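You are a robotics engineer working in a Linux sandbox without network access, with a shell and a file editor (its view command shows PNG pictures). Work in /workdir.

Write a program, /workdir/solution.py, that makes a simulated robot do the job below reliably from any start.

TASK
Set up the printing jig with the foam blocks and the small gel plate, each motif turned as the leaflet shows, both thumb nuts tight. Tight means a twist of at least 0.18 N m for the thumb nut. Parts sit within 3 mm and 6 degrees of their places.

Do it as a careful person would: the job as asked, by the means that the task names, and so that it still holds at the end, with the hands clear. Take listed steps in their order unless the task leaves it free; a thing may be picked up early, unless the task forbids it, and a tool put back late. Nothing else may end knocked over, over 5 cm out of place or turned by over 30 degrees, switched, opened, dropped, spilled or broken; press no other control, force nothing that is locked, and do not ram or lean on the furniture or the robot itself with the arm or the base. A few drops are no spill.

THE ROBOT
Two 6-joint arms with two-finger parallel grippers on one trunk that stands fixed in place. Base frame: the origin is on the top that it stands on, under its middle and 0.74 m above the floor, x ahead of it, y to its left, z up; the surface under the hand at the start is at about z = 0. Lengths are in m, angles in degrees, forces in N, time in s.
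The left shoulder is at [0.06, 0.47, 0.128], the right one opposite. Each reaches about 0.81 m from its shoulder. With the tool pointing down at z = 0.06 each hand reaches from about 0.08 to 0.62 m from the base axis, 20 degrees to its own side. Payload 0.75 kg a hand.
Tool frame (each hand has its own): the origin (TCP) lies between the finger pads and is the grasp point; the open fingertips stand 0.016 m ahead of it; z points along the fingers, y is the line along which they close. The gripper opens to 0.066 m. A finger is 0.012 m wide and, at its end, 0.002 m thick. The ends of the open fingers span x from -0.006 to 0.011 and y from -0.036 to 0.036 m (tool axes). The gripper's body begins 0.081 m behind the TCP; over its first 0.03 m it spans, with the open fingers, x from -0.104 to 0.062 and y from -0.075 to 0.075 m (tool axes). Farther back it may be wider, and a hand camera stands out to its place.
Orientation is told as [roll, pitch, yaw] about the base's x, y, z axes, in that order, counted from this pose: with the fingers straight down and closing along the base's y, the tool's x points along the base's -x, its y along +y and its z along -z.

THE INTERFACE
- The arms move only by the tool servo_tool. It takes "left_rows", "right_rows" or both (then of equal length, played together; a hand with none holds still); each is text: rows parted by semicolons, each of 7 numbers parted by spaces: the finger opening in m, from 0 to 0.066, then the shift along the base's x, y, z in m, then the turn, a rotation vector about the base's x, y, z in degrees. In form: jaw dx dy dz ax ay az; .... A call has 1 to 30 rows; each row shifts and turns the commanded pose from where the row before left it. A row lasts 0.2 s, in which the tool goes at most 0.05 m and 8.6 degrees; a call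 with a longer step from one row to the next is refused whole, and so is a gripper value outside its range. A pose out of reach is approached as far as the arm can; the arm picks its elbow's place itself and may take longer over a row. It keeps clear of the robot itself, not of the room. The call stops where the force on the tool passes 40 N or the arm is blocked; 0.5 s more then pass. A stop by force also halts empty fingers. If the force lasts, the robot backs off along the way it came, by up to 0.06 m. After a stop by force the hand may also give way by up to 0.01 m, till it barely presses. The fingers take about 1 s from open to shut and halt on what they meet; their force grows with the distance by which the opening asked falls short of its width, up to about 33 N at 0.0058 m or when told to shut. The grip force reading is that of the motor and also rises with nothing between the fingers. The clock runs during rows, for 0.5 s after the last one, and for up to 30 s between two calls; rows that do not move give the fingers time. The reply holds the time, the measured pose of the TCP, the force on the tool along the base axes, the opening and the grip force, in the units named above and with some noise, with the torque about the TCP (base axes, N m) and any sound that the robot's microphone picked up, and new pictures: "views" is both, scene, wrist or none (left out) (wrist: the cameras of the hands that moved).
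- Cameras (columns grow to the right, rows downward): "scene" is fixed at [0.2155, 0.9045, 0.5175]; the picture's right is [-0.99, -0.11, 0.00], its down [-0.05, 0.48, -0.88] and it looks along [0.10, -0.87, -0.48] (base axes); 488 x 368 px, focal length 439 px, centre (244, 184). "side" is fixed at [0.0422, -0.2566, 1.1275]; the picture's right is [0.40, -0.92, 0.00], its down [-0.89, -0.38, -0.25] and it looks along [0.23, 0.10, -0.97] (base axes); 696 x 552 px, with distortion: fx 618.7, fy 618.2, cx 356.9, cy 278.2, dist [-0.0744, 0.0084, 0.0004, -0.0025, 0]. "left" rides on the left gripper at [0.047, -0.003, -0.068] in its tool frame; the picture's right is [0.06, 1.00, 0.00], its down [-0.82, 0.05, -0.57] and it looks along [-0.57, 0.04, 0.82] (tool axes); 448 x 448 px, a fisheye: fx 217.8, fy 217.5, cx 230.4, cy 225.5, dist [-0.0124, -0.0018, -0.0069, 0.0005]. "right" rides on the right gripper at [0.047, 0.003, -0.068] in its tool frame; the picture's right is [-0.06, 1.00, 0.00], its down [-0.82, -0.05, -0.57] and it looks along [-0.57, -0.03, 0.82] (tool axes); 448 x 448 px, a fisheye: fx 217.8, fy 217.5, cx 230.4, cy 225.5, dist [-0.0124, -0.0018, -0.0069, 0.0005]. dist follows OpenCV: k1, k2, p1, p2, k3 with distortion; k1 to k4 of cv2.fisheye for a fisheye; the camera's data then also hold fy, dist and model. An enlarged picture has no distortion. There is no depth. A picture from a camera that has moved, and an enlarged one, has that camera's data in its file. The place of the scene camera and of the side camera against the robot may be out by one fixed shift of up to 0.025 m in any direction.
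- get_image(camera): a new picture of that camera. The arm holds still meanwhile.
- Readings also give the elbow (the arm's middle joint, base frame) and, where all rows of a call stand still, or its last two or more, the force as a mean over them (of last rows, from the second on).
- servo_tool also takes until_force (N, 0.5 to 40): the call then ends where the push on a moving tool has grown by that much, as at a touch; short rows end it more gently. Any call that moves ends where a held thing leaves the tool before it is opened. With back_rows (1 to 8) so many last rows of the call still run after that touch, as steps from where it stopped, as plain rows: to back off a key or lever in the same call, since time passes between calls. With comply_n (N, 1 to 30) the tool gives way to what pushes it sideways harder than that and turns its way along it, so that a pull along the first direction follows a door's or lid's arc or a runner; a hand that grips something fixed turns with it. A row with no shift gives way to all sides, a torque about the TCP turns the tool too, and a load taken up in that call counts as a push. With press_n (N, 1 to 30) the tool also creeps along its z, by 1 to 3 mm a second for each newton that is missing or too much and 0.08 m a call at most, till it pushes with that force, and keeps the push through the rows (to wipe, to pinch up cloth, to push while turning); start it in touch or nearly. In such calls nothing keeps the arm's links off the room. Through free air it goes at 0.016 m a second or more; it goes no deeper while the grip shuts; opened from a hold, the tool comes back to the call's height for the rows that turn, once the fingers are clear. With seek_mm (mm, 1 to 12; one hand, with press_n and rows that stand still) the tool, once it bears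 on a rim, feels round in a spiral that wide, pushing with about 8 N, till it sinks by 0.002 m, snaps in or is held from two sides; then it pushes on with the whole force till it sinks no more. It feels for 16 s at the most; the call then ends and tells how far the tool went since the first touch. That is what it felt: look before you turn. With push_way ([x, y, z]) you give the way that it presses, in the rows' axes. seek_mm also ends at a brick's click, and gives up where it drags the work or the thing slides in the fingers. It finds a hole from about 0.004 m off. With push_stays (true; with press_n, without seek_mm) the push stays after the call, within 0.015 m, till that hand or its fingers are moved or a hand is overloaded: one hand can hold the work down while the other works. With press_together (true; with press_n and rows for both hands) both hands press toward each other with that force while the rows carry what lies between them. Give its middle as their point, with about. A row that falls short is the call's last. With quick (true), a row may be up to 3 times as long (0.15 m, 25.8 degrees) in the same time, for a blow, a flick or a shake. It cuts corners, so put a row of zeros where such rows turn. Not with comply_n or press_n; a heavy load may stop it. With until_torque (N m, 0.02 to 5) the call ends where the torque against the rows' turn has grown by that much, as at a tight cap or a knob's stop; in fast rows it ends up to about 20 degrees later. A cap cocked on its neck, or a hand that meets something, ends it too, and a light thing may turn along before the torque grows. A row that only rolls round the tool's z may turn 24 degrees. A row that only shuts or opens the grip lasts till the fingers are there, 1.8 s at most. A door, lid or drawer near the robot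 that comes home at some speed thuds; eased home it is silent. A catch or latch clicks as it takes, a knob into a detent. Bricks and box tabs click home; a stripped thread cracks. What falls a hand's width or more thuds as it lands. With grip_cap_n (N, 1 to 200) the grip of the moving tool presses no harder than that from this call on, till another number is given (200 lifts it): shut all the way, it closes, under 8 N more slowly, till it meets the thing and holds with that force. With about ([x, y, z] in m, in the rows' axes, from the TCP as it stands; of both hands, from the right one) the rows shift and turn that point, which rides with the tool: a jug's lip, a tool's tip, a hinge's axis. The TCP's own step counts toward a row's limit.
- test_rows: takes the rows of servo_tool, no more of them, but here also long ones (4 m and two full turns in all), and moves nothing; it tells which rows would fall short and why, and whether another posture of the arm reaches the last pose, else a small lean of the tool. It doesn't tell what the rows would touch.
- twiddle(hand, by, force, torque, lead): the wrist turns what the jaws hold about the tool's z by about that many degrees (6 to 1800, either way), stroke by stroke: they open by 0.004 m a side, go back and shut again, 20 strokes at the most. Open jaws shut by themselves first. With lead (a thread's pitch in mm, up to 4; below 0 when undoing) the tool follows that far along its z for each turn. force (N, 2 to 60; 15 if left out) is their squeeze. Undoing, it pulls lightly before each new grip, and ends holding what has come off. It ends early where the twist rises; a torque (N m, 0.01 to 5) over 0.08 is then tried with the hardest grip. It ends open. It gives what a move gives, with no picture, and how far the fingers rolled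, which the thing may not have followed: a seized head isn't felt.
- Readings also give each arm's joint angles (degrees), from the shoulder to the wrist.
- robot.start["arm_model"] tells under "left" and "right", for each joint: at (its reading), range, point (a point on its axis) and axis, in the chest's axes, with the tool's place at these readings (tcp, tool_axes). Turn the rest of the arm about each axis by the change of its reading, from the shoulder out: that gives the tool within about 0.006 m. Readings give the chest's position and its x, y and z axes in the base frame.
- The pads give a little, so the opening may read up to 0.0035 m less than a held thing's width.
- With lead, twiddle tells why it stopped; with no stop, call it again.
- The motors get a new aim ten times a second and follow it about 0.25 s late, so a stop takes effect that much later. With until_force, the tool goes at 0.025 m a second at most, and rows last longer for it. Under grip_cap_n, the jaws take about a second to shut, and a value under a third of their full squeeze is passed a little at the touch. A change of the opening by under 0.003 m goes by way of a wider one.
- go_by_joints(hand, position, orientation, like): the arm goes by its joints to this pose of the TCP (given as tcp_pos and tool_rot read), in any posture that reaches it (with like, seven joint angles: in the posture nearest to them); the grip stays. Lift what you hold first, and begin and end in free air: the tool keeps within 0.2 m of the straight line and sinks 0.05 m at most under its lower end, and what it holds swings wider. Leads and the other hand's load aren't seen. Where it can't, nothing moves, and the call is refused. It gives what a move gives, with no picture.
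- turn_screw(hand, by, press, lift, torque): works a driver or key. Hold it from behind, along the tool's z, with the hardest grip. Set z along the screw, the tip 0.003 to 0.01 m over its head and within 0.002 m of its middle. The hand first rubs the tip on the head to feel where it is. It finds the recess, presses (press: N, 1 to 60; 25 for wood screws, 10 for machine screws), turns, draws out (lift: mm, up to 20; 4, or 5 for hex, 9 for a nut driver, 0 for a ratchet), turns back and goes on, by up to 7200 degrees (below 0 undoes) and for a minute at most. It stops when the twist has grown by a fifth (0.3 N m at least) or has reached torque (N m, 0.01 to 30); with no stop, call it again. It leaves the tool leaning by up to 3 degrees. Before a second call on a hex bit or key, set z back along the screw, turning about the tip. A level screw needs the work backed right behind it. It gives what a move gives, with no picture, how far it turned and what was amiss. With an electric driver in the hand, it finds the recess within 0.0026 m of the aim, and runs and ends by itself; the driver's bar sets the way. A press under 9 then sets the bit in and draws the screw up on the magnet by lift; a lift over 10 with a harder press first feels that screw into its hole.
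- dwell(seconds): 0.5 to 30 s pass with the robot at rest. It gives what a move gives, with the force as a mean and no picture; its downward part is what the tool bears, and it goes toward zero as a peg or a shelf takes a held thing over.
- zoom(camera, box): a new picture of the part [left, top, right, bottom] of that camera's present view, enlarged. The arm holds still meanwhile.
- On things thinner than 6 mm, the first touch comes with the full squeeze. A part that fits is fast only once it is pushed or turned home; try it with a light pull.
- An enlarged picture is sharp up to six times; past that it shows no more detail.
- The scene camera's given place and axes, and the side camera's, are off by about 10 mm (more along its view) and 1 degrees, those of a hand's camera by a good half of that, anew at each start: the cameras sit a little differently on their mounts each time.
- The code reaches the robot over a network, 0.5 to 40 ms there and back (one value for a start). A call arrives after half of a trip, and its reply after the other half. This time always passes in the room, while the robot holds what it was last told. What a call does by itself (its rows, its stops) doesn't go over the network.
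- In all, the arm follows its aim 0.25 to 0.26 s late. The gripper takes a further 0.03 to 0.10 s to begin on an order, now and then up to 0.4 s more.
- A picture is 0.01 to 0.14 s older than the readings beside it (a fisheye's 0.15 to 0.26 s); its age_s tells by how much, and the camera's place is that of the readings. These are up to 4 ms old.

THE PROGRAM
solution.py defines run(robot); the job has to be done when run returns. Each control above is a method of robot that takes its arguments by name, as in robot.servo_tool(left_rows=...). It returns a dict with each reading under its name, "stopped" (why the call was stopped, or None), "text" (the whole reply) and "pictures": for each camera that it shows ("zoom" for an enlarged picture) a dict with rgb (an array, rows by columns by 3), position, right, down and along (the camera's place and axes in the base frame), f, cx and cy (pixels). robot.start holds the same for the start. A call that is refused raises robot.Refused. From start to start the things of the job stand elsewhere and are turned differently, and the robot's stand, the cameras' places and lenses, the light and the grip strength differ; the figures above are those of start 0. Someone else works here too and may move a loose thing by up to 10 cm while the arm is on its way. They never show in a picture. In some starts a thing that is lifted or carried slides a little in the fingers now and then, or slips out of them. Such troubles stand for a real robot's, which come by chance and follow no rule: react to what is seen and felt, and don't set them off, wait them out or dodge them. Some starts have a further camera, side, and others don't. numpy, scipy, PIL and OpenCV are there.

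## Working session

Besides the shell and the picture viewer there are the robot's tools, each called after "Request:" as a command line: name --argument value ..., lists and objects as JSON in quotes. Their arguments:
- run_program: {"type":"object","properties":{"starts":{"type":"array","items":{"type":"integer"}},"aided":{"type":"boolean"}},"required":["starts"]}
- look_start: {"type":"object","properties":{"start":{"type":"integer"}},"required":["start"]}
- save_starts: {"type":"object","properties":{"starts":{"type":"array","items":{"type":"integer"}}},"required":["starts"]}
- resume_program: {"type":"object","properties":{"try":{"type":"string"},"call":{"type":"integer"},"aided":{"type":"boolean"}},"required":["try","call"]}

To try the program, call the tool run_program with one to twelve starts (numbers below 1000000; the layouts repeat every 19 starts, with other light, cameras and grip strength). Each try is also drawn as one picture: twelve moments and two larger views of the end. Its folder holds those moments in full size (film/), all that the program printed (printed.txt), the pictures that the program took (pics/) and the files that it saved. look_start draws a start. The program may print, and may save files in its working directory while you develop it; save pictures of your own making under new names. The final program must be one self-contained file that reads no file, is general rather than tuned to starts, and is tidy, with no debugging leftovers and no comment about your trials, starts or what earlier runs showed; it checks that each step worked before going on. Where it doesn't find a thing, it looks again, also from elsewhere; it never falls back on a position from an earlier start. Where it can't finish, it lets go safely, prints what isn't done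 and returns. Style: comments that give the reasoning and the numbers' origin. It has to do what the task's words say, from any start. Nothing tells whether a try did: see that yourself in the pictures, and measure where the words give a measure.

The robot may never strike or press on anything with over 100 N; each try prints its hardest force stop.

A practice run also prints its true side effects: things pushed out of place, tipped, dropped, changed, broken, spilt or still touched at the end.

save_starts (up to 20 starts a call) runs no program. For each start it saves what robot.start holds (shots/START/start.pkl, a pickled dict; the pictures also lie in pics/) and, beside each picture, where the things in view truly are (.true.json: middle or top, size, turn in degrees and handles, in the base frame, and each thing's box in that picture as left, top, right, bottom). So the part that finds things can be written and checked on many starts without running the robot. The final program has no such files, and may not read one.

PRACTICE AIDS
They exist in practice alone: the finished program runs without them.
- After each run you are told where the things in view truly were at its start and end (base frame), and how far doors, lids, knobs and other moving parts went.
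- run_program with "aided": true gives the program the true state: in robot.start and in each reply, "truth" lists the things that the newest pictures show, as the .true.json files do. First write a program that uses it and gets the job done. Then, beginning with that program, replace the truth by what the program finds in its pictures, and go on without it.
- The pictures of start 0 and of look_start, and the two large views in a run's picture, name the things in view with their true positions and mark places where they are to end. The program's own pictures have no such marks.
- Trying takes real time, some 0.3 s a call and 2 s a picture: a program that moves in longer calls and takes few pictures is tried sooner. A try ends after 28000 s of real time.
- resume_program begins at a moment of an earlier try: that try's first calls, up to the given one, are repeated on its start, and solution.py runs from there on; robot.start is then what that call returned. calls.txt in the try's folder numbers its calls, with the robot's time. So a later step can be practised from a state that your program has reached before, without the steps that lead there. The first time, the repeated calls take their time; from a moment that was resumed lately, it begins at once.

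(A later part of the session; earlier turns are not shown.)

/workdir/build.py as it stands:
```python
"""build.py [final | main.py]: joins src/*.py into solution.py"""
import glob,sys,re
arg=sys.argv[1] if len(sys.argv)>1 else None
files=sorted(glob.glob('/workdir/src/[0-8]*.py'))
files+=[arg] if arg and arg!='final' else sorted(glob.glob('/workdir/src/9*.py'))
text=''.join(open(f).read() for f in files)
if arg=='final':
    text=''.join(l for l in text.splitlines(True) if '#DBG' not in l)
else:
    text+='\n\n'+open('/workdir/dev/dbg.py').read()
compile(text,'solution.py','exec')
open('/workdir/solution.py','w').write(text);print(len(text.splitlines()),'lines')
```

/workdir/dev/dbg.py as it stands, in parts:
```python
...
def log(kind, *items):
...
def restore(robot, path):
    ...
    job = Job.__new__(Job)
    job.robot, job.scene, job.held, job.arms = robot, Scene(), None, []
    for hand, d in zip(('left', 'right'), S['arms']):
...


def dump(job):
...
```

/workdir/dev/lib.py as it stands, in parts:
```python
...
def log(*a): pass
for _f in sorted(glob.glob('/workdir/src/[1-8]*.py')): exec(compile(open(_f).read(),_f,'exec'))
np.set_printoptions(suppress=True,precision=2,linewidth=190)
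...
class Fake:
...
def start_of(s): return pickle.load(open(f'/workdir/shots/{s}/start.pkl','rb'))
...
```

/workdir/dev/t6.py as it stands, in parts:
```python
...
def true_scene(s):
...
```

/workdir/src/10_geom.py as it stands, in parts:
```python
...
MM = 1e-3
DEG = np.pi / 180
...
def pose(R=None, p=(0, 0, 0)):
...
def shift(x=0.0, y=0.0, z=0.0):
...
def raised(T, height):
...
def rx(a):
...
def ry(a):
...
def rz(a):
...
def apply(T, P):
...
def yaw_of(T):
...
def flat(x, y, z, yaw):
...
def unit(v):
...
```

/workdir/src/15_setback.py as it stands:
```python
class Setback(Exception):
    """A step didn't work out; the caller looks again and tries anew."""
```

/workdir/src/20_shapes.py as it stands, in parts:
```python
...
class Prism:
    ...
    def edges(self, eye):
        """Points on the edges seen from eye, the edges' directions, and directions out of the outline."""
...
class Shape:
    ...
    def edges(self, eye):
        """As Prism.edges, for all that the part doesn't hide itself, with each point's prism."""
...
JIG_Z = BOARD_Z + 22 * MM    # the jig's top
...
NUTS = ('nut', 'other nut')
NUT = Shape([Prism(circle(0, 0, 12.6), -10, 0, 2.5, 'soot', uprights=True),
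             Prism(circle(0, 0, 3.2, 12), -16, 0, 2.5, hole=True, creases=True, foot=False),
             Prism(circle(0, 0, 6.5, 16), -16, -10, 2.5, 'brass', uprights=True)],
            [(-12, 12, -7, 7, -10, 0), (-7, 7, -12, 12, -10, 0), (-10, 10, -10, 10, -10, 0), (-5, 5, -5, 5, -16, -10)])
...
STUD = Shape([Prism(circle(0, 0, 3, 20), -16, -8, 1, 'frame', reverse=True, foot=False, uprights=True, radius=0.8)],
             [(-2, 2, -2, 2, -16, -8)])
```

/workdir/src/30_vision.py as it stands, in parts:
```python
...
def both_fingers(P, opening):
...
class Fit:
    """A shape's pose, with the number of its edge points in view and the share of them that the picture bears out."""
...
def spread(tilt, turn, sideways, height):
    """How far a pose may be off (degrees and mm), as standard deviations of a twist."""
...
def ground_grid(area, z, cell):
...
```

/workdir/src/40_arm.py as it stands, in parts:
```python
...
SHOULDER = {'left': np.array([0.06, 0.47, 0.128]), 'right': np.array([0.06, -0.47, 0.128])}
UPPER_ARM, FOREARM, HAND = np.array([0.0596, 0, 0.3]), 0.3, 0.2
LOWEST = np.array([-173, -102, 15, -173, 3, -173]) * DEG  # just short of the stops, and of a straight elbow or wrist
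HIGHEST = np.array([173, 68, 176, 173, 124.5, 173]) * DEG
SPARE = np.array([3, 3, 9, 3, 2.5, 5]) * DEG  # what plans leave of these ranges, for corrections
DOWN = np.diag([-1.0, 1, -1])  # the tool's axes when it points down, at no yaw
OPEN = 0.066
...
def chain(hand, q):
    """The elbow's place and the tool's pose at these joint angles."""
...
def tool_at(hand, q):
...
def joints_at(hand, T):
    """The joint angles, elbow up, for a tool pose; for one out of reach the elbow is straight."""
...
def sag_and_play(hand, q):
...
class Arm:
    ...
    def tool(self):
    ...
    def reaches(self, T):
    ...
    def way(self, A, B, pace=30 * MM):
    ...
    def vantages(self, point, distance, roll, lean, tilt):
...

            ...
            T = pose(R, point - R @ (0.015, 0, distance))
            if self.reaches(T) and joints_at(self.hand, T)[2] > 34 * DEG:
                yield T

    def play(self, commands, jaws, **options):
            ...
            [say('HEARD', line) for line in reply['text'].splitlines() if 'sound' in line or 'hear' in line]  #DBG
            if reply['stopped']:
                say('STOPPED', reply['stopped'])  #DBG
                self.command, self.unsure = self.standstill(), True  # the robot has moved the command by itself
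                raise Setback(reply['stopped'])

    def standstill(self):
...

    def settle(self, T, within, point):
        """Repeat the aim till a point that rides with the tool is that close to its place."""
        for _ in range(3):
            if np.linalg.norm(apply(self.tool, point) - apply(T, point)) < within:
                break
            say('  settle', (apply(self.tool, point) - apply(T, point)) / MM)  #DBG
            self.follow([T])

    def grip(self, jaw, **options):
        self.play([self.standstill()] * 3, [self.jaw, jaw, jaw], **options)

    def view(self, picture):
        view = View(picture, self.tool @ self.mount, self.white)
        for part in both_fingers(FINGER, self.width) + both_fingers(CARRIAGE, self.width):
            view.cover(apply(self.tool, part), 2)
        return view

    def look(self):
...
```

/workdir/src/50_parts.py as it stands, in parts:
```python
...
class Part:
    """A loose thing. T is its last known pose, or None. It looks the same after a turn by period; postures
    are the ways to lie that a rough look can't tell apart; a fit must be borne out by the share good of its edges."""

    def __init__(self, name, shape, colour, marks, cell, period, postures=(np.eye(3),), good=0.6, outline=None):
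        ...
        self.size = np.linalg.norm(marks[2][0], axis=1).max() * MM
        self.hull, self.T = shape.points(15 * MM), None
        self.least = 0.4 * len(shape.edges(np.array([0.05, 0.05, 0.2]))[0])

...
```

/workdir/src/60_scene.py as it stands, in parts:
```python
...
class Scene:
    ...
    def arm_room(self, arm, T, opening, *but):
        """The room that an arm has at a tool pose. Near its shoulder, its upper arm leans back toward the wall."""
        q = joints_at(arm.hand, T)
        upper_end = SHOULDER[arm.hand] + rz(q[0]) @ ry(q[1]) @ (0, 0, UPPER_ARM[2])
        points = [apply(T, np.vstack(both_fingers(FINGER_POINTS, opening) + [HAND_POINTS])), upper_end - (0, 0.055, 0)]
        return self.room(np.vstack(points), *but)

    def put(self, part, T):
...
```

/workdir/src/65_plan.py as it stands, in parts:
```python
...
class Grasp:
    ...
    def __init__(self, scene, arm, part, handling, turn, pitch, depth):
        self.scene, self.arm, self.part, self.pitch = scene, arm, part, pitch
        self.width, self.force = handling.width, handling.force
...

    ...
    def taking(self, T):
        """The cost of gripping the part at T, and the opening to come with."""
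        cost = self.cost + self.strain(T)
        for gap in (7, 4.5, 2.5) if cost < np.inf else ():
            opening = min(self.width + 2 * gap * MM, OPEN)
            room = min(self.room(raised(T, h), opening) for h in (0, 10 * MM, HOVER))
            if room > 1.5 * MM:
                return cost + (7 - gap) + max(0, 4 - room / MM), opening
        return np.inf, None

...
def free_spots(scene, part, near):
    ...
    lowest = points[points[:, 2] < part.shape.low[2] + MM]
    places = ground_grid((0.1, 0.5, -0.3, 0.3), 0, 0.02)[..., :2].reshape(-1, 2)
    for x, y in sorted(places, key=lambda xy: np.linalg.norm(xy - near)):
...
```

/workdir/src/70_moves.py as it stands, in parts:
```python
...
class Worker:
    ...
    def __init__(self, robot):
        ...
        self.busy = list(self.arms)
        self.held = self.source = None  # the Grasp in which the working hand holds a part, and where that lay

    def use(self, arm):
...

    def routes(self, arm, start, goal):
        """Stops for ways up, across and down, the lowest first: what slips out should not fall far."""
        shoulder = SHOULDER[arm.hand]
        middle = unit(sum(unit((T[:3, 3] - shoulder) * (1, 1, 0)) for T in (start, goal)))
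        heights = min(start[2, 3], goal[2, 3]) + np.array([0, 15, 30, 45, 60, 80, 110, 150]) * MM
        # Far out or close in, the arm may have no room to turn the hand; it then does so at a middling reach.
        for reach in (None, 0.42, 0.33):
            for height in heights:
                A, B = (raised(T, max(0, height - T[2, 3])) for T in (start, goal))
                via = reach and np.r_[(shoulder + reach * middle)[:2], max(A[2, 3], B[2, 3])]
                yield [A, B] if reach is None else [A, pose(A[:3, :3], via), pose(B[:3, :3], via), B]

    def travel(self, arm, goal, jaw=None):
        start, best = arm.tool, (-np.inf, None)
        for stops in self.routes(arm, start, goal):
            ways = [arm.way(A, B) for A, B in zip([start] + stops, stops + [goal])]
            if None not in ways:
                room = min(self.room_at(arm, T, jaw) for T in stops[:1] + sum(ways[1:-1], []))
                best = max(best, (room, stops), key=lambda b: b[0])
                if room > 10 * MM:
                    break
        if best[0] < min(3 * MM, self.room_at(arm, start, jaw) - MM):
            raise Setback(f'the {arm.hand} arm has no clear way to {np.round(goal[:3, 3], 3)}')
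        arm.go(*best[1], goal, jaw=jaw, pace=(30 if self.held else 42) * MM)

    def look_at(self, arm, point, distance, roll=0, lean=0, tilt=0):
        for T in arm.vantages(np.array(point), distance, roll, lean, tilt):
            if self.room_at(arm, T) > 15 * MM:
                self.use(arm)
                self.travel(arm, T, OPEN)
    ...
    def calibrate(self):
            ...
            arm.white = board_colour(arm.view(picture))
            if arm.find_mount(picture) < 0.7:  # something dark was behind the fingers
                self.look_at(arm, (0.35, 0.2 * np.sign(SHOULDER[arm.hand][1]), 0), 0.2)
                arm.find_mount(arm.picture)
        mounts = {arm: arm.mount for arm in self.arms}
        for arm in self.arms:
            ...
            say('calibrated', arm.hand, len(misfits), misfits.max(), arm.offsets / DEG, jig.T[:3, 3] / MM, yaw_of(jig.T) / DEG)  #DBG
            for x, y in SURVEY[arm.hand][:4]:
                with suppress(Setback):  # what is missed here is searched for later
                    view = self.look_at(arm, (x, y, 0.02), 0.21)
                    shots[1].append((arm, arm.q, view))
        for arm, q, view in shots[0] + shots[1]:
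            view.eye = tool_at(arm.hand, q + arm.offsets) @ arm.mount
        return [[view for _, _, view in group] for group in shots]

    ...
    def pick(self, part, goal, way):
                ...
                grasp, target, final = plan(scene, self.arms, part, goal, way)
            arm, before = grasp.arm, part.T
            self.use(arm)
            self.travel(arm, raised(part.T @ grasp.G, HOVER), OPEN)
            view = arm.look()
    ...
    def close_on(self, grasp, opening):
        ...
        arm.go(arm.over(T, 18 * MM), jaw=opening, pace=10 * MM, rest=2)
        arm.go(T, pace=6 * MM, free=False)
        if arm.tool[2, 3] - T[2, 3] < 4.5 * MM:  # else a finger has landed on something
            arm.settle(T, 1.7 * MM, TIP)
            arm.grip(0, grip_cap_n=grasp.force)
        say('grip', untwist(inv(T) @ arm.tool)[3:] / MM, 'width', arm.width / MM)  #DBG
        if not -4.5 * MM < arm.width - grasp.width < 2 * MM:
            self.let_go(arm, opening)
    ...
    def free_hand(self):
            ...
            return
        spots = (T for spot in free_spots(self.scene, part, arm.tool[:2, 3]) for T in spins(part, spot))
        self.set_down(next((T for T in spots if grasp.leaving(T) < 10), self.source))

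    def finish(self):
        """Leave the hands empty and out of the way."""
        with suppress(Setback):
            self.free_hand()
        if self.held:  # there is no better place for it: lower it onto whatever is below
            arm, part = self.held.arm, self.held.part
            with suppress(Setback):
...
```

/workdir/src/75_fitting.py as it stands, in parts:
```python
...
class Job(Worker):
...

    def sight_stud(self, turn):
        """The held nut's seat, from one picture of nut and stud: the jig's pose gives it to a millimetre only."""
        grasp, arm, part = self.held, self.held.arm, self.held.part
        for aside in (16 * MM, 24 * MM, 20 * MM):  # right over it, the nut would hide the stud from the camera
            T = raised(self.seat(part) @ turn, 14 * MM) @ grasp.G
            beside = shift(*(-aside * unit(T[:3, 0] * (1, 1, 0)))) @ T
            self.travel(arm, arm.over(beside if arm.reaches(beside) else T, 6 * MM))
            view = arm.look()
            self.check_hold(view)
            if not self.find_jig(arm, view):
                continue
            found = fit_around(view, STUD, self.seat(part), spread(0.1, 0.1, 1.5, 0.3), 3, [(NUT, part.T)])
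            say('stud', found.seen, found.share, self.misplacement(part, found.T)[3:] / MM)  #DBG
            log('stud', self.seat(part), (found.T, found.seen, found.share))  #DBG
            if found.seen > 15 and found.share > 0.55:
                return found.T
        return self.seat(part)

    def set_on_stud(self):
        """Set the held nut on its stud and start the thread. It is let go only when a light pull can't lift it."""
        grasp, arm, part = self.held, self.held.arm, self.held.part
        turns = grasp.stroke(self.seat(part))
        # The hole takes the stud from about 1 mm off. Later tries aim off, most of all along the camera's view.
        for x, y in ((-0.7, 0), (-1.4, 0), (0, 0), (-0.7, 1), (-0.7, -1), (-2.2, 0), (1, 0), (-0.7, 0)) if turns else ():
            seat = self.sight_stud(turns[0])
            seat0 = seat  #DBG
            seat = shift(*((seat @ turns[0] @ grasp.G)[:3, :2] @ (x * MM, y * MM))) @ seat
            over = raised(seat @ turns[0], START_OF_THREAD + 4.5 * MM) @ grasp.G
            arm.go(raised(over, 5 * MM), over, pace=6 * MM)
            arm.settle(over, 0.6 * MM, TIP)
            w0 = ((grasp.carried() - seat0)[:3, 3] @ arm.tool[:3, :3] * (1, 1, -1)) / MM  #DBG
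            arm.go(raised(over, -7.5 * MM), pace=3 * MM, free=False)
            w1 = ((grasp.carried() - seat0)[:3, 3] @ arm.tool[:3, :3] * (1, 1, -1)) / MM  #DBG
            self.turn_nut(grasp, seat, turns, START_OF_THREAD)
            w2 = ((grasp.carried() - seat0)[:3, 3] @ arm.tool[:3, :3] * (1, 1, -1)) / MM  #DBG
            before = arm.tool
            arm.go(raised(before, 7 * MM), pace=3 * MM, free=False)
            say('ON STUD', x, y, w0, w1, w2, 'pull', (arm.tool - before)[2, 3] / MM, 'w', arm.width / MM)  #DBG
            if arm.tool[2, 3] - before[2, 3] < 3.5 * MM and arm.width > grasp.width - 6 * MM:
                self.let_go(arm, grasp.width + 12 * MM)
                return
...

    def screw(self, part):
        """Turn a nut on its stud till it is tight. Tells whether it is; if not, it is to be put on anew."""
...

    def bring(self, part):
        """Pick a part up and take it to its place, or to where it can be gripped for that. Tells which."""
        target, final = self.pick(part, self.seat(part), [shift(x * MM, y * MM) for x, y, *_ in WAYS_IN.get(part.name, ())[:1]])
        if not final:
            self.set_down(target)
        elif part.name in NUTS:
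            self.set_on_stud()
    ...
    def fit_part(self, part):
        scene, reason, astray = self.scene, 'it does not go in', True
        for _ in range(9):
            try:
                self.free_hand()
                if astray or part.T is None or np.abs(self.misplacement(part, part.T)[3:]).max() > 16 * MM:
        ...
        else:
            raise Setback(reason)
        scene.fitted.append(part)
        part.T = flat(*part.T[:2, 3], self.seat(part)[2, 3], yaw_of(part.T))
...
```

```bash
cd /workdir; nproc; free -g | head -2; rm -rf src_old_029; cp -r src src_old_029; python3 - <<'E'
import re
def sub(f,a,b):
    f='/workdir/src/'+f; t=open(f).read(); assert t.count(a)==1,(f,a,t.count(a)); open(f,'w').write(t.replace(a,b))
# --- arm
sub('40_arm.py',"LOWEST = np.array([-173, -102, 15, -173, 3, -173]) * DEG  # just short of the stops, and of a straight elbow or wrist\n",
"# Just short of the stops and of a straight wrist. With the elbow at 27 degrees, only 6 mm of reach are left.\nLOWEST = np.array([-173, -102, 27, -173, 3, -173]) * DEG\n")
sub('40_arm.py',"SPARE = np.array([3, 3, 9, 3, 2.5, 5])","SPARE = np.array([3, 3, 5, 3, 2.5, 5])")
sub('40_arm.py',"""            if reply['stopped']:
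                say('STOPPED', reply['stopped'])  #DBG
                self.command, self.unsure = self.standstill(), True  # the robot has moved the command by itself
                raise Setback(reply['stopped'])
""","""            trouble = reply['stopped'] or 'out of reach' in reply['text'] and f'the {self.hand} arm fell short'
            if trouble:
                say('STOPPED', trouble)  #DBG
                self.command, self.unsure = self.standstill(), True  # the robot has moved the command by itself
                raise Setback(trouble)
""")
sub('40_arm.py',"""        \"\"\"Repeat the aim till a point that rides with the tool is that close to its place.\"\"\"
        for _ in range(3):
            if np.linalg.norm(apply(self.tool, point) - apply(T, point)) < within:
                break
            say('  settle', (apply(self.tool, point) - apply(T, point)) / MM)  #DBG
            self.follow([T])
""","""        \"\"\"Close in till a point that rides with the tool is that close to its place at T.

        The joints with the least play do most of it; those with much would stick and then jump.\"\"\"
        for _ in range(3):
            q, here = self.q + self.offsets, apply(self.tool, point)
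            miss = apply(T, point) - here
            if np.linalg.norm(miss) < within:
                break
            say('  settle', -miss / MM)  #DBG
            levers = np.array([apply(tool_at(self.hand, q + 1e-5 * e), point) - here for e in np.eye(6)]) / 1e-5
            reluctance = 0.05 + 0.25 * sag_and_play(self.hand, q)[1] / DEG
            self.follow([tool_at(self.hand, q + np.linalg.solve(levers @ levers.T + np.diag(reluctance ** 2), levers @ miss))])
""")
sub('40_arm.py',"if self.reaches(T) and joints_at(self.hand, T)[2] > 34 * DEG:","if self.reaches(T) and joints_at(self.hand, T)[2] > 40 * DEG:")
# --- scene
sub('60_scene.py',"""        \"\"\"The room that an arm has at a tool pose. Near its shoulder, its upper arm leans back toward the wall.\"\"\"
        q = joints_at(arm.hand, T)
        upper_end = SHOULDER[arm.hand] + rz(q[0]) @ ry(q[1]) @ (0, 0, UPPER_ARM[2])
        points = [apply(T, np.vstack(both_fingers(FINGER_POINTS, opening) + [HAND_POINTS])), upper_end - (0, 0.055, 0)]
        return self.room(np.vstack(points), *but)
""","""        \"\"\"The room that an arm has at a tool pose. Besides the hand, the upper arm's end may come
        close to the right wall, and the forearm's back to the robot's pole.\"\"\"
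        q = joints_at(arm.hand, T)
        upper_end = SHOULDER[arm.hand] + rz(q[0]) @ ry(q[1]) @ (0, 0, UPPER_ARM[2])
        forearm = np.linspace(chain(arm.hand, q)[0], apply(T, (0, 0, -HAND)), 7)
        hand = apply(T, np.vstack(both_fingers(FINGER_POINTS, opening) + [HAND_POINTS]))
        return self.room(np.vstack([hand, upper_end - (0, 0.055, 0), forearm - (0.035, 0, 0)]), *but)
""")
E
cat > dev/ksim.py <<'E'
"""ksim.py first last : the motion logic on made-up layouts, with ideal arms and eyes"""
import sys,traceback
exec(open('/workdir/dev/t6.py').read().split("if __name__")[0])
from multiprocessing import Pool
NOTES=[]
def say(*a):
    if a[0] in('SETBACK','plan','plan righting','screw'): NOTES.append(a)
SMALLS=[n for n in SEATS if n!='frame']
def clear(sc,p,T,gap):
    pts=p.shape.points(8*MM);P=apply(T,pts[pts[:,2]<p.shape.low[2]+MM]);P=np.vstack([P+(0,0,h) for h in(0.002,0.012)])
    keep=sc.fixed
    if p.name=='frame': sc.fixed=[keep[0],keep[1],keep[3]]
    r=sc.room_beside(P,p); sc.fixed=keep
    return r>gap and .04<T[0,3]<.62 and -.6<T[1,3]<.56
def lay(sc,p,x,y,yaw):
    if p.name=='jig': return flat(x,y,JIG_Z,yaw)
    if p.name=='frame': return flat(x,y,.021,yaw)
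    return flat(x,y,sc.ground(np.array([x,y,0]))-p.shape.low[2],yaw)
def layout(s,R):
    if s<19: return true_scene(s)
    sc=Scene();sc.set_board((R.choice([.423,.473]),R.choice([.002,-.048])))
    for n in ['jig','frame']+SMALLS:
        p=sc.parts[n]
        for k in range(500):
            i=R.randint(19);src=true_scene.cache[i]
            m=n if n in('jig','frame') else R.choice(list(NUTS) if n in NUTS else SMALLS[:-2])
            xy=src.parts[m].T[:2,3]-src.board+sc.board+R.randn(2)*(.012 if n=='jig' else .025)
            yaw=R.uniform(-np.pi,np.pi) if R.rand()<.7 else -np.pi/2
            T=lay(sc,p,*xy,yaw)
            if n in NUTS and R.rand()<.06: T=flat(*xy,T[2,3]+p.shape.low[2],yaw)@resting(NUT,rx(90*DEG))
            if clear(sc,p,T,8*MM): p.T=T;break
        else: return layout(s,R)
    return sc
true_scene.cache=[true_scene(i) for i in range(19)]
class V: pass
def one(s):
    global fit_around
    R=np.random.RandomState(s);NOTES.clear();t0=time.time()
    job=Job(Fake(start_of(s%19)));sc=job.scene=layout(s,R);stat=dict(rows=0,room=1,elbow=999,where=None)
    for a in job.arms: a.offsets=R.randn(6)*[.5,.5,.5,1.5,1.5,1.5]*DEG;a.between=0
    def follow(self,poses,jaw=None,free=True,rest=1):
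        for T in poses:
            q=joints_at(self.hand,T)-self.offsets;stat['elbow']=min(stat['elbow'],q[2]/DEG);stat['rows']+=1
            if (q<LOWEST-[2*DEG,2*DEG,8*DEG,2*DEG,2*DEG,2*DEG]).any() or (q>HIGHEST+2*DEG).any(): NOTES.append(('LIMIT',q/DEG))
            hp=apply(T,HAND_POINTS);r=sc.room(hp,*sc.parts.values())
            if r<stat['room']: stat['room'],stat['where']=r,T[:3,3]
        self.q=joints_at(self.hand,(shift(*R.randn(3)*.0005)@poses[-1]) if poses else self.tool)-self.offsets
        if jaw is not None: self.jaw=jaw;self.width=jaw
    def grip(self,jaw,**k):
        if jaw>0: self.between=0
        self.jaw,self.width=jaw,max(jaw,self.between)
    def look(self):
        v=V();v.eye=self.tool@self.mount;return v
    Arm.follow,Arm.grip,Arm.look=follow,grip,look
    def close_on(grasp,opening):
        grasp.arm.between=grasp.width-MM;Worker.close_on(job,grasp,opening)
    job.close_on=close_on
    def move(p,near,r):
        for k in range(100):
            T=lay(sc,p,*(near+R.uniform(-r,r,2)),R.uniform(-3,3))
            if clear(sc,p,T,4*MM): return T
    lost={}
    def locate(view,p,*a,**k):
        if s>=19 and p is not sc.jig and p.name!='frame' and np.linalg.norm((p.T-job.seat(p))[:2,3])>.03 and R.rand()<.06:
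            T=move(p,p.T[:2,3],.07)
            if T is not None: p.T=T
        return True
    sc.locate=locate;sc.review=lambda *a:None
    def check_hold(view):
        g=job.held;g.part.T=g.carried()
    job.check_hold=check_hold;job.find_jig=lambda *a:True
    job.spot=lambda *a:True
    fit_around=lambda view,shape,T,*a:Fit(T,30,R.choice([.3,.8]))
    def comes_loose():
        return np.linalg.norm((job.held.carried()-job.seat(job.held.part))[:2,3])>.01 or R.rand()<.3
    job.comes_loose=comes_loose
    def turn_nut(grasp,seat,turns,height):
        grasp.arm.follow([raised(seat@T,height)@grasp.G for T in turns[::3]]);return height<1e-4
    job.turn_nut=turn_nut
    def insert(turn):
        if s>=19 and R.rand()<.08: raise Setback('made up')
        p=job.held.part;Job.insert(job,turn);p.T=job.seat(p)@turn
    job.insert=insert
    res='ok'
    try:
        for a in job.arms:
            n=0
            for roll,lean,tilt,d in CALIBRATION_VIEWS:
                with suppress(Setback): job.look_at(a,sc.jig.T[:3,3],d,roll,lean,tilt);n+=1
            for xy in SURVEY[a.hand][:4]:
                try: job.look_at(a,(*xy,.02),.21)
                except Setback as e: NOTES.append(('SETBACK','survey',e))
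            if n<6: NOTES.append(('SETBACK','calibration views',n))
        for name in SEATS: job.fit_part(sc.parts[name])
        job.finish()
    except Setback as e:
        res=f'FAIL {name}: {e} at {np.round(sc.parts[name].T[:3,3],3)} jig {np.round(sc.jig.T[:2,3],3)} {yaw_of(sc.jig.T)/DEG:.0f} board {sc.board}'
        pickle.dump({n:p.T for n,p in sc.parts.items()},open(f'/tmp/ks_{s}.pkl','wb'))
    except Exception: res='CRASH '+traceback.format_exc()
    sb=[' '.join(str(x) for x in n[1:]) for n in NOTES if n[0] in('SETBACK','LIMIT') and 'made up' not in str(n[1])]
    nuts=[f'{n[1][0][0]}{n[1][2]}:{n[2]}' for n in NOTES if n[0]=='screw']
    return s,res,sb,nuts,stat,time.time()-t0,sum(n[0]=='plan' and n[4] is not True for n in NOTES),list(NOTES) if len(sys.argv)==2 else None
if __name__=='__main__':
    if len(sys.argv)==2:
        r=one(int(sys.argv[1]));[print(*n) for n in r[-1]];print(r[1]);sys.exit()
    bad=0
    with Pool(os.cpu_count()) as P:
        for s,res,sb,nuts,st,t,rel,_ in P.imap(one,range(int(sys.argv[1]),int(sys.argv[2]))):
            bad+=res!='ok'
            if res!='ok' or sb or st['room']<-3*MM or s<19: print(s,res,nuts,f"room {st['room']/MM:.0f} elbow {st['elbow']:.0f} relays {rel} {t:.0f}s",len(sb),sb[:2],flush=True)
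    print('bad',bad)
E
```

```text
2
               total        used        free      shared  buff/cache   available
Mem:               3           0           3           0           0           3
```

```bash
cd /workdir; cat > dev/ed.py <<'E'
def sub(f,a,b):
    f='/workdir/src/'+f; t=open(f).read(); assert t.count(a)==1,(f,a,t.count(a)); open(f,'w').write(t.replace(a,b))
def between(f,a,b,new):
    f='/workdir/src/'+f; t=open(f).read(); assert t.count(a)==1,(f,a,t.count(a)); i=t.index(a); j=t.index(b,i); open(f,'w').write(t[:i]+new+t[j:])
E
python3 - <<'E'
exec(open('/workdir/dev/ed.py').read())
between('40_arm.py',"    def settle(","    def grip(",'''    def settle(self, T, within, point):
        """Close in till a point that rides with the tool is that close to its place at T. Returns the last aim.

        The joints with the least play do most of it; those with much would stick and then jump."""
        place = apply(T, point)
        for _ in range(3):
            q, here = self.q + self.offsets, apply(self.tool, point)
            if np.linalg.norm(place - here) < within:
                break
            say('  settle', (here - place) / MM)  #DBG
            levers = np.array([apply(tool_at(self.hand, q + 1e-5 * e), point) - here for e in np.eye(6)]) / 1e-5
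            reluctance = np.diag(0.05 + 0.25 * sag_and_play(self.hand, q)[1] / DEG) ** 2
            T = tool_at(self.hand, q + np.linalg.solve(levers @ levers.T + reluctance, levers @ (place - here)))
            self.follow([T])
        return T

''')
between('70_moves.py',"    def routes(","    def look_at(",'''    def routes(self, arm, start, goal):
        """Stops for ways up, across and down, the lowest first: what slips out should not fall far."""
        heights = min(start[2, 3], goal[2, 3]) + np.array([0, 15, 30, 45, 60, 80, 110, 150]) * MM
        # Far out, close in or beside the pole there may be no room to turn the hand; it then turns on a detour.
        places = [SHOULDER[arm.hand] + rz(a * DEG) @ (reach, 0, 0) for reach in (0.33, 0.42, 0.51) for a in range(-72, 73, 18)]
        places.sort(key=lambda p: sum(np.linalg.norm((p - T[:3, 3])[:2]) for T in (start, goal)))
        for place in [None] + places[:12]:
            for height in heights if place is None else heights[1::2]:
                A, B = (raised(T, max(0, height - T[2, 3])) for T in (start, goal))
                turning = [] if place is None else [pose(T[:3, :3], (*place[:2], max(A[2, 3], B[2, 3]))) for T in (A, B)]
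                yield [A, *turning, B]

    def travel(self, arm, goal, jaw=None):
        start, best = arm.tool, (-np.inf, None)
        # No way has more room than tall things leave at its ends.
        ample = min(11 * MM, *(self.room_at(arm, raised(T, 0.07), jaw) for T in (start, goal))) - MM
        least = min(4 * MM, self.room_at(arm, start, jaw), max(0, self.room_at(arm, goal, jaw))) - MM
        for stops in self.routes(arm, start, goal):
            ways = [arm.way(A, B) for A, B in zip([start] + stops, stops + [goal])]
            if None not in ways:
                room = min(self.room_at(arm, T, jaw) for T in stops[:1] + sum(ways[1:-1], []))
                best = max(best, (room, stops), key=lambda b: b[0])
                if room > max(ample, least):
                    break
        if best[0] < least:
            raise Setback(f'the {arm.hand} arm has no clear way to {np.round(goal[:3, 3], 3)}')
        arm.go(*best[1], goal, jaw=jaw, pace=(30 if self.held else 42) * MM)

''')
# --- grasps that failed cost more
sub('65_plan.py',"self.scene, self.arm, self.part, self.pitch = scene, arm, part, pitch","self.scene, self.arm, self.part, self.turn, self.pitch = scene, arm, part, turn, pitch")
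sub('65_plan.py',"""            room = min(self.room(raised(T, h), opening) for h in (0, 10 * MM, HOVER))
            if room > 1.5 * MM:
                return cost + (7 - gap) + max(0, 4 - room / MM), opening
""","""            rooms = [self.room(raised(T, h), opening) / MM for h in (0, 10 * MM, HOVER)]
            if min(rooms) > 1.5:  # what is still close while the hand hovers is tall, and hard to get round
                return cost + (7 - gap) + max(0, 4 - min(rooms)) + 2 * max(0, 12 - rooms[-1]), opening
""")
sub('65_plan.py',"""        cost = self.cost + self.strain(T)
""","""        cost = self.cost + self.strain(T)
        for failed in self.part.failed:  # the more it is like a grasp that has failed, the more it costs
            cost += 5 * (self.arm is failed.arm) * (1 + (self.turn == failed.turn) * (1 + 2 * (self.pitch == failed.pitch)))
""")
sub('50_parts.py',"self.hull, self.T = shape.points(15 * MM), None","self.hull, self.T, self.failed = shape.points(15 * MM), None, []")
sub('50_parts.py','''    """A loose thing. T is its last known pose, or None. It looks the same after a turn by period; postures
    are the ways to lie that a rough look can't tell apart; a fit must be borne out by the share good of its edges."""''',
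'''    """A loose thing. T is its last known pose, or None; failed are the grasps that did not get it home.

    It looks the same after a turn by period; postures are the ways to lie that a rough look can't tell
    apart; a fit must be borne out by the share good of its edges."""''')
sub('65_plan.py',"places = ground_grid((0.1, 0.5, -0.3, 0.3), 0, 0.02)","places = ground_grid((0.14, 0.5, -0.3, 0.3), 0, 0.02)")
sub('70_moves.py',"""            arm, before = grasp.arm, part.T
            self.use(arm)
""","""            arm, before, self.chosen = grasp.arm, part.T, grasp
            self.use(arm)
""")
sub('70_moves.py',"""        self.held = self.source = None  # the Grasp in which the working hand holds a part, and where that lay
""","""        self.chosen = None  # the latest Grasp that was planned
        self.held = self.source = None  # the Grasp in which the working hand holds a part, and where that lay
""")
between('70_moves.py',"        arm.go(T, pace=6 * MM, free=False)\n        if arm.tool[2, 3]","        say('grip'",'''        arm.go(T, pace=6 * MM, free=False)
        if arm.tool[2, 3] - T[2, 3] < 6 * MM:  # else a finger has landed on something
            arm.settle(T, 1.7 * MM, TIP)
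        if abs(arm.tool[2, 3] - T[2, 3]) < 3.5 * MM:
            arm.grip(0, grip_cap_n=grasp.force)
''')
between('70_moves.py',"        spots = (T for spot in free_spots","    def finish(",'''        spots = (T for spot in free_spots(self.scene, part, arm.tool[:2, 3]) for T in spins(part, spot))
        for spot in islice((T for T in spots if grasp.leaving(T) < 10), 0, 60, 20):
            with suppress(Setback):
                return self.set_down(spot)
            if not self.held or arm.width < grasp.width - 6 * MM:
                return self.free_hand()
        self.set_down(self.source)

''')
# --- nuts
between('75_fitting.py',"    def sight_stud(","    def turn_nut(",'''    def sight_stud(self, turn):
        """The held nut's seat, from one picture of nut and stud: the jig's pose gives it to a millimetre only."""
        grasp, arm, part = self.held, self.held.arm, self.held.part
        for aside in (16 * MM, 24 * MM, 20 * MM):  # right over it, the nut would hide the stud from the camera
            T = arm.over(raised(self.seat(part) @ turn, 14 * MM) @ grasp.G, 6 * MM)
            beside = shift(*(-aside * unit(T[:3, 0] * (1, 1, 0)))) @ T
            self.travel(arm, beside if arm.reaches(beside) and self.room_at(arm, beside) > 4 * MM else T)
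            view = arm.look()
            self.check_hold(view)
            if not self.find_jig(arm, view):
                continue
            found = fit_around(view, STUD, self.seat(part), spread(0.1, 0.1, 1.5, 0.3), 3, [(NUT, part.T)])
            say('stud', found.seen, found.share, self.misplacement(part, found.T)[3:] / MM)  #DBG
            log('stud', self.seat(part), (found.T, found.seen, found.share))  #DBG
            if found.seen > 15 and found.share > 0.55:
                return found.T
        return self.seat(part)

    def comes_loose(self):
        """Whether a light pull lifts the held nut. If it does not, the thread has it, and it is let go.

        A loose nut follows the pull of 7 mm; a fast one lifts the jig's corner by half of that at most."""
        arm, before = self.held.arm, self.held.arm.tool
        arm.go(raised(before, 7 * MM), pace=3 * MM, free=False)
        say('pull', (arm.tool - before)[2, 3] / MM, 'w', arm.width / MM)  #DBG
        if arm.tool[2, 3] - before[2, 3] > 5 * MM or arm.width < self.held.width - 6 * MM:
            return True
        arm.go(before, pace=3 * MM, free=False)
        self.let_go(arm, self.held.width + 12 * MM)
        return False

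    def set_on_stud(self):
        """Set the held nut on its stud, start the thread, and let it go."""
        grasp, arm, part = self.held, self.held.arm, self.held.part
        turns = grasp.stroke(self.seat(part))
        # The hole takes the stud from about 1 mm off. Later tries aim off, most of all along the camera's view.
        for x, y in ((-0.7, 0), (-1.4, 0), (0, 0), (-0.7, 1), (-0.7, -1), (-2.2, 0), (1, 0), (-0.7, 0)) if turns else ():
            seat = self.sight_stud(turns[0])
            seat0 = seat  #DBG
            seat = shift(*((seat @ turns[0] @ grasp.G)[:3, :2] @ (x * MM, y * MM))) @ seat
            over = raised(seat @ turns[0], START_OF_THREAD + 4.5 * MM) @ grasp.G
            arm.go(arm.over(over, 5 * MM), over, pace=6 * MM)
            over = arm.settle(over, 0.8 * MM, TIP)
            w0 = ((grasp.carried() - seat0)[:3, 3] @ arm.tool[:3, :3] * (1, 1, -1)) / MM  #DBG
            arm.go(raised(over, -7.5 * MM), pace=3 * MM, free=False)
            w1 = ((grasp.carried() - seat0)[:3, 3] @ arm.tool[:3, :3] * (1, 1, -1)) / MM  #DBG
            self.turn_nut(grasp, seat, turns, START_OF_THREAD)
            w2 = ((grasp.carried() - seat0)[:3, 3] @ arm.tool[:3, :3] * (1, 1, -1)) / MM  #DBG
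            say('ON STUD', x, y, w0, w1, w2)  #DBG
            if not self.comes_loose():
                return
        raise Setback(f'the {part.name} does not find its stud')

''')
between('75_fitting.py',"    def screw(","    def bring(",'''    def nut_height(self, grasp, turn, height):
        """How far a nut, last that far over its seat, stands over it now; None if it is not on its stud."""
        arm, part, scene = grasp.arm, grasp.part, self.scene
        self.use(arm)
        self.travel(arm, arm.over(raised(self.seat(part) @ turn, height) @ grasp.G, HOVER), OPEN)
        view = arm.look()
        if not self.find_jig(arm, view):
            raise Setback('the jig had to be found anew')
        # On its stud it can only rise or sink; so a fit may do that would be too poor anywhere else.
        found = part.refine(view, raised(self.seat(part), height), spread(1, 1, 1, 2), scene.others(part))
        log('locate', part.name, part.T, (found.T, found.seen, found.share))  #DBG
        part.T = found.T
        if found.share < 0.55 or found.seen < 25 or np.linalg.norm(self.misplacement(part, part.T)[3:5]) > 3 * MM:
            self.seek(part, part.T[:2, 3])
        off = self.misplacement(part, part.T)
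        say('NUT', found.seen, found.share, off[3:] / MM, off[:2] / DEG, 'expected', height / MM)  #DBG
        return off[5] if np.linalg.norm(off[3:5]) < 6 * MM else None

    def screw(self, part):
        """Turn a nut on its stud till it is tight. Tells whether it is; if not, it is to be put on anew."""
        strokes = [(g, g.stroke(raised(self.seat(part), 4 * MM))) for g in all_grasps(self.scene, self.arms, part, turns=(0,))]
        grasp, turns = max(strokes, key=lambda s: len(s[1]) - 0.15 * s[0].cost + 5 * (s[0].arm in self.busy))
        say('screw', grasp.label, 4 * len(turns))  #DBG
        arm, opening = grasp.arm, grasp.width + 12 * MM
        height, tight, turned = np.clip(self.misplacement(part, part.T)[5], 0, START_OF_THREAD), False, 0
        while turns and turned < 12:  # the thread has 6 turns
            height = self.nut_height(grasp, turns[-1 if tight else 0], height)
            if height is None or (turned > 4 and height > START_OF_THREAD - 1.5 * MM):
                return False  # it fell off, or the thread does not take
            if tight:
                if height < 2.5 * MM:
                    return True
                break
            part.T = raised(self.seat(part) @ turns[0], height)
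            self.use(arm)
            self.travel(arm, arm.over(part.T @ grasp.G, HOVER), OPEN)
            turned += len(turns) / 90
            try:
                self.close_on(grasp, opening)
                tight = self.turn_nut(grasp, self.seat(part), turns, height)
                height = max(0, height - len(turns) / 90 * MM)
            except Setback as trouble:  # the next stroke makes up for it  #DBG
                say('SETBACK stroke', trouble)  #DBG
            except Setback:
                pass  # the next stroke makes up for it
            self.let_go(arm, opening)
        raise Setback(f'the {part.name} does not come down on the frame')

''')
between('75_fitting.py',"        if not final:\n            self.set_down(target)","        elif part.name in NUTS:",'''        if part.name in NUTS and np.linalg.norm((part.T - self.seat(part))[:2, 3]) < 15 * MM and not self.comes_loose():
            return True
        if not final:
            self.set_down(target)
''')
between('75_fitting.py',"        for _ in range(9):\n            try:\n                self.free_hand()","        else:\n            raise Setback(reason)",'''        for _ in range(10):
            self.chosen = None
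            try:
                self.free_hand()
                if astray or part.T is None or np.abs(self.misplacement(part, part.T)[3:]).max() > 16 * MM:
                    astray = False
                    if not self.bring(part):
                        continue
                if self.screw(part) if part.name in NUTS else self.bed(part):
                    break
                astray = True
            except Setback as trouble:
                reason = trouble
                say('SETBACK', trouble)  #DBG
            part.failed += [self.chosen] if self.chosen else []
''')
E
sed -i 's/^    def check_hold(view):/    def nut_height(grasp,turn,height):\n        arm,part=grasp.arm,grasp.part;job.use(arm);job.travel(arm, arm.over(raised(job.seat(part) @ turn, height) @ grasp.G, HOVER), OPEN);return height\n    job.nut_height=nut_height\n    def check_hold(view):/; s/^        return np.linalg.norm((job.held.carried()-job.seat(job.held.part))\[:2,3\])>.01 or R.rand()<.3/        if np.linalg.norm((job.held.carried()-job.seat(job.held.part))[:2,3])>.01 or R.rand()<.3: return True\n        job.let_go(job.held.arm,.037);return False/' dev/ksim.py
time python3 dev/ksim.py 4
```

```text
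plan tree ('left', 0, 0, 8.5) 2.6729251233832914 True
plan heart ('right', 180, 0, 13) 28.545159446679946 [ 140. -200.   20.]
plan heart ('right', 0, 0, 8.5) 2.25 True
plan fish ('right', 90, 0, 8.5) 2.25 True
plan house ('left', 0, 20, 5) 13.9000044337971 True
plan boat ('left', 90, 20, 8.5) 5.252153415354385 True
plan moon ('left', 0, 30, 5) 15.1 True
plan bar ('left', 270, 10, 13) 36.762180361870726 [380. -20.  26.]
plan bar ('right', 90, 0, 5.5) 10.113185445134224 True
plan gel ('left', 90, 0, 10.5) 2.75 True
plan frame ('right', 0, 0, 14) 0.0 True
plan nut ('right', 0, 0, 8) 3.5 True
screw ('right', 0, 0, 8) 332
plan other nut ('right', 0, 0, 8) 3.5 True
screw ('right', 0, 0, 8) 332
ok
real	0m28.765s
user	0m28.546s
sys	0m0.152s
```

```bash
cd /workdir; export OMP_NUM_THREADS=1 OPENBLAS_NUM_THREADS=1; time python3 dev/ksim.py 0 19
```

```text
0 ok ['r0:332', 'r0:332'] room 4 elbow 26 relays 1 16s 0 []
1 ok ['r0:332', 'l0:332'] room 14 elbow 33 relays 1 23s 0 []
2 ok ['r0:332', 'r0:332'] room 10 elbow 28 relays 0 14s 0 []
3 ok ['r-20:92', 'r0:332'] room 7 elbow 26 relays 2 18s 0 []
4 ok ['r0:332', 'r0:332'] room 7 elbow 34 relays 2 30s 0 []
5 ok ['r0:332', 'l-10:164'] room 9 elbow 27 relays 2 20s 0 []
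6 ok ['r0:332', 'l-10:172'] room 14 elbow 28 relays 2 21s 0 []
7 ok ['r0:332', 'l0:332'] room 13 elbow 30 relays 2 24s 0 []
8 ok ['r0:332', 'r0:332'] room 16 elbow 29 relays 1 17s 0 []
9 ok ['r0:332', 'r-10:332'] room 4 elbow 38 relays 0 24s 1 ['calibration views 5']
10 ok ['r0:332', 'l-5:164'] room 4 elbow 28 relays 2 23s 0 []
11 ok ['r0:332', 'r0:332'] room 9 elbow 32 relays 0 17s 0 []
12 ok ['l0:332', 'r0:332'] room 9 elbow 32 relays 1 27s 0 []
13 ok ['r0:332', 'l0:332'] room 9 elbow 32 relays 1 22s 0 []
14 ok ['r-20:148', 'l0:332'] room 1 elbow 27 relays 3 25s 0 []
15 ok ['r0:332', 'l0:332'] room 4 elbow 32 relays 1 27s 0 []
16 ok ['r0:332', 'l-5:164'] room 4 elbow 28 relays 2 22s 0 []
17 ok ['r0:332', 'l0:332'] room 6 elbow 16 relays 1 21s 1 ['[ 56.5   47.55  16.08   0.03 117.23  56.01]']
18 ok ['r0:332', 'l-10:172'] room 7 elbow 28 relays 2 19s 0 []
bad 0
real	3m36.929s
user	6m50.234s
sys	0m0.271s
```

```bash
cd /workdir; python3 - <<'E'
exec(open('/workdir/dev/ed.py').read())
sub('70_moves.py',"""            if arm.find_mount(picture) < 0.7:  # something dark was behind the fingers
                self.look_at(arm, (0.35, 0.2 * np.sign(SHOULDER[arm.hand][1]), 0), 0.2)
                arm.find_mount(arm.picture)
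""","""            for x, y in SURVEY[arm.hand][:4]:
                if arm.find_mount(picture) > 0.7:
                    break
                with suppress(Setback):  # something dark was behind the fingers
                    self.look_at(arm, (x, y, 0), 0.2)
                    picture = arm.picture
""")
t=open('dev/dbg.py').read()
t=t.replace("job.robot, job.scene, job.held, job.arms = robot, Scene(), None, []","job.robot, job.scene, job.held, job.arms, job.source, job.chosen = robot, Scene(), None, [], None, None")
open('dev/dbg.py','w').write(t)
E
python3 build.py; export OMP_NUM_THREADS=1 OPENBLAS_NUM_THREADS=1; nohup python3 dev/ksim.py 19 200 > /tmp/ksim1.txt 2>&1 &
```

```text
1857 lines
```

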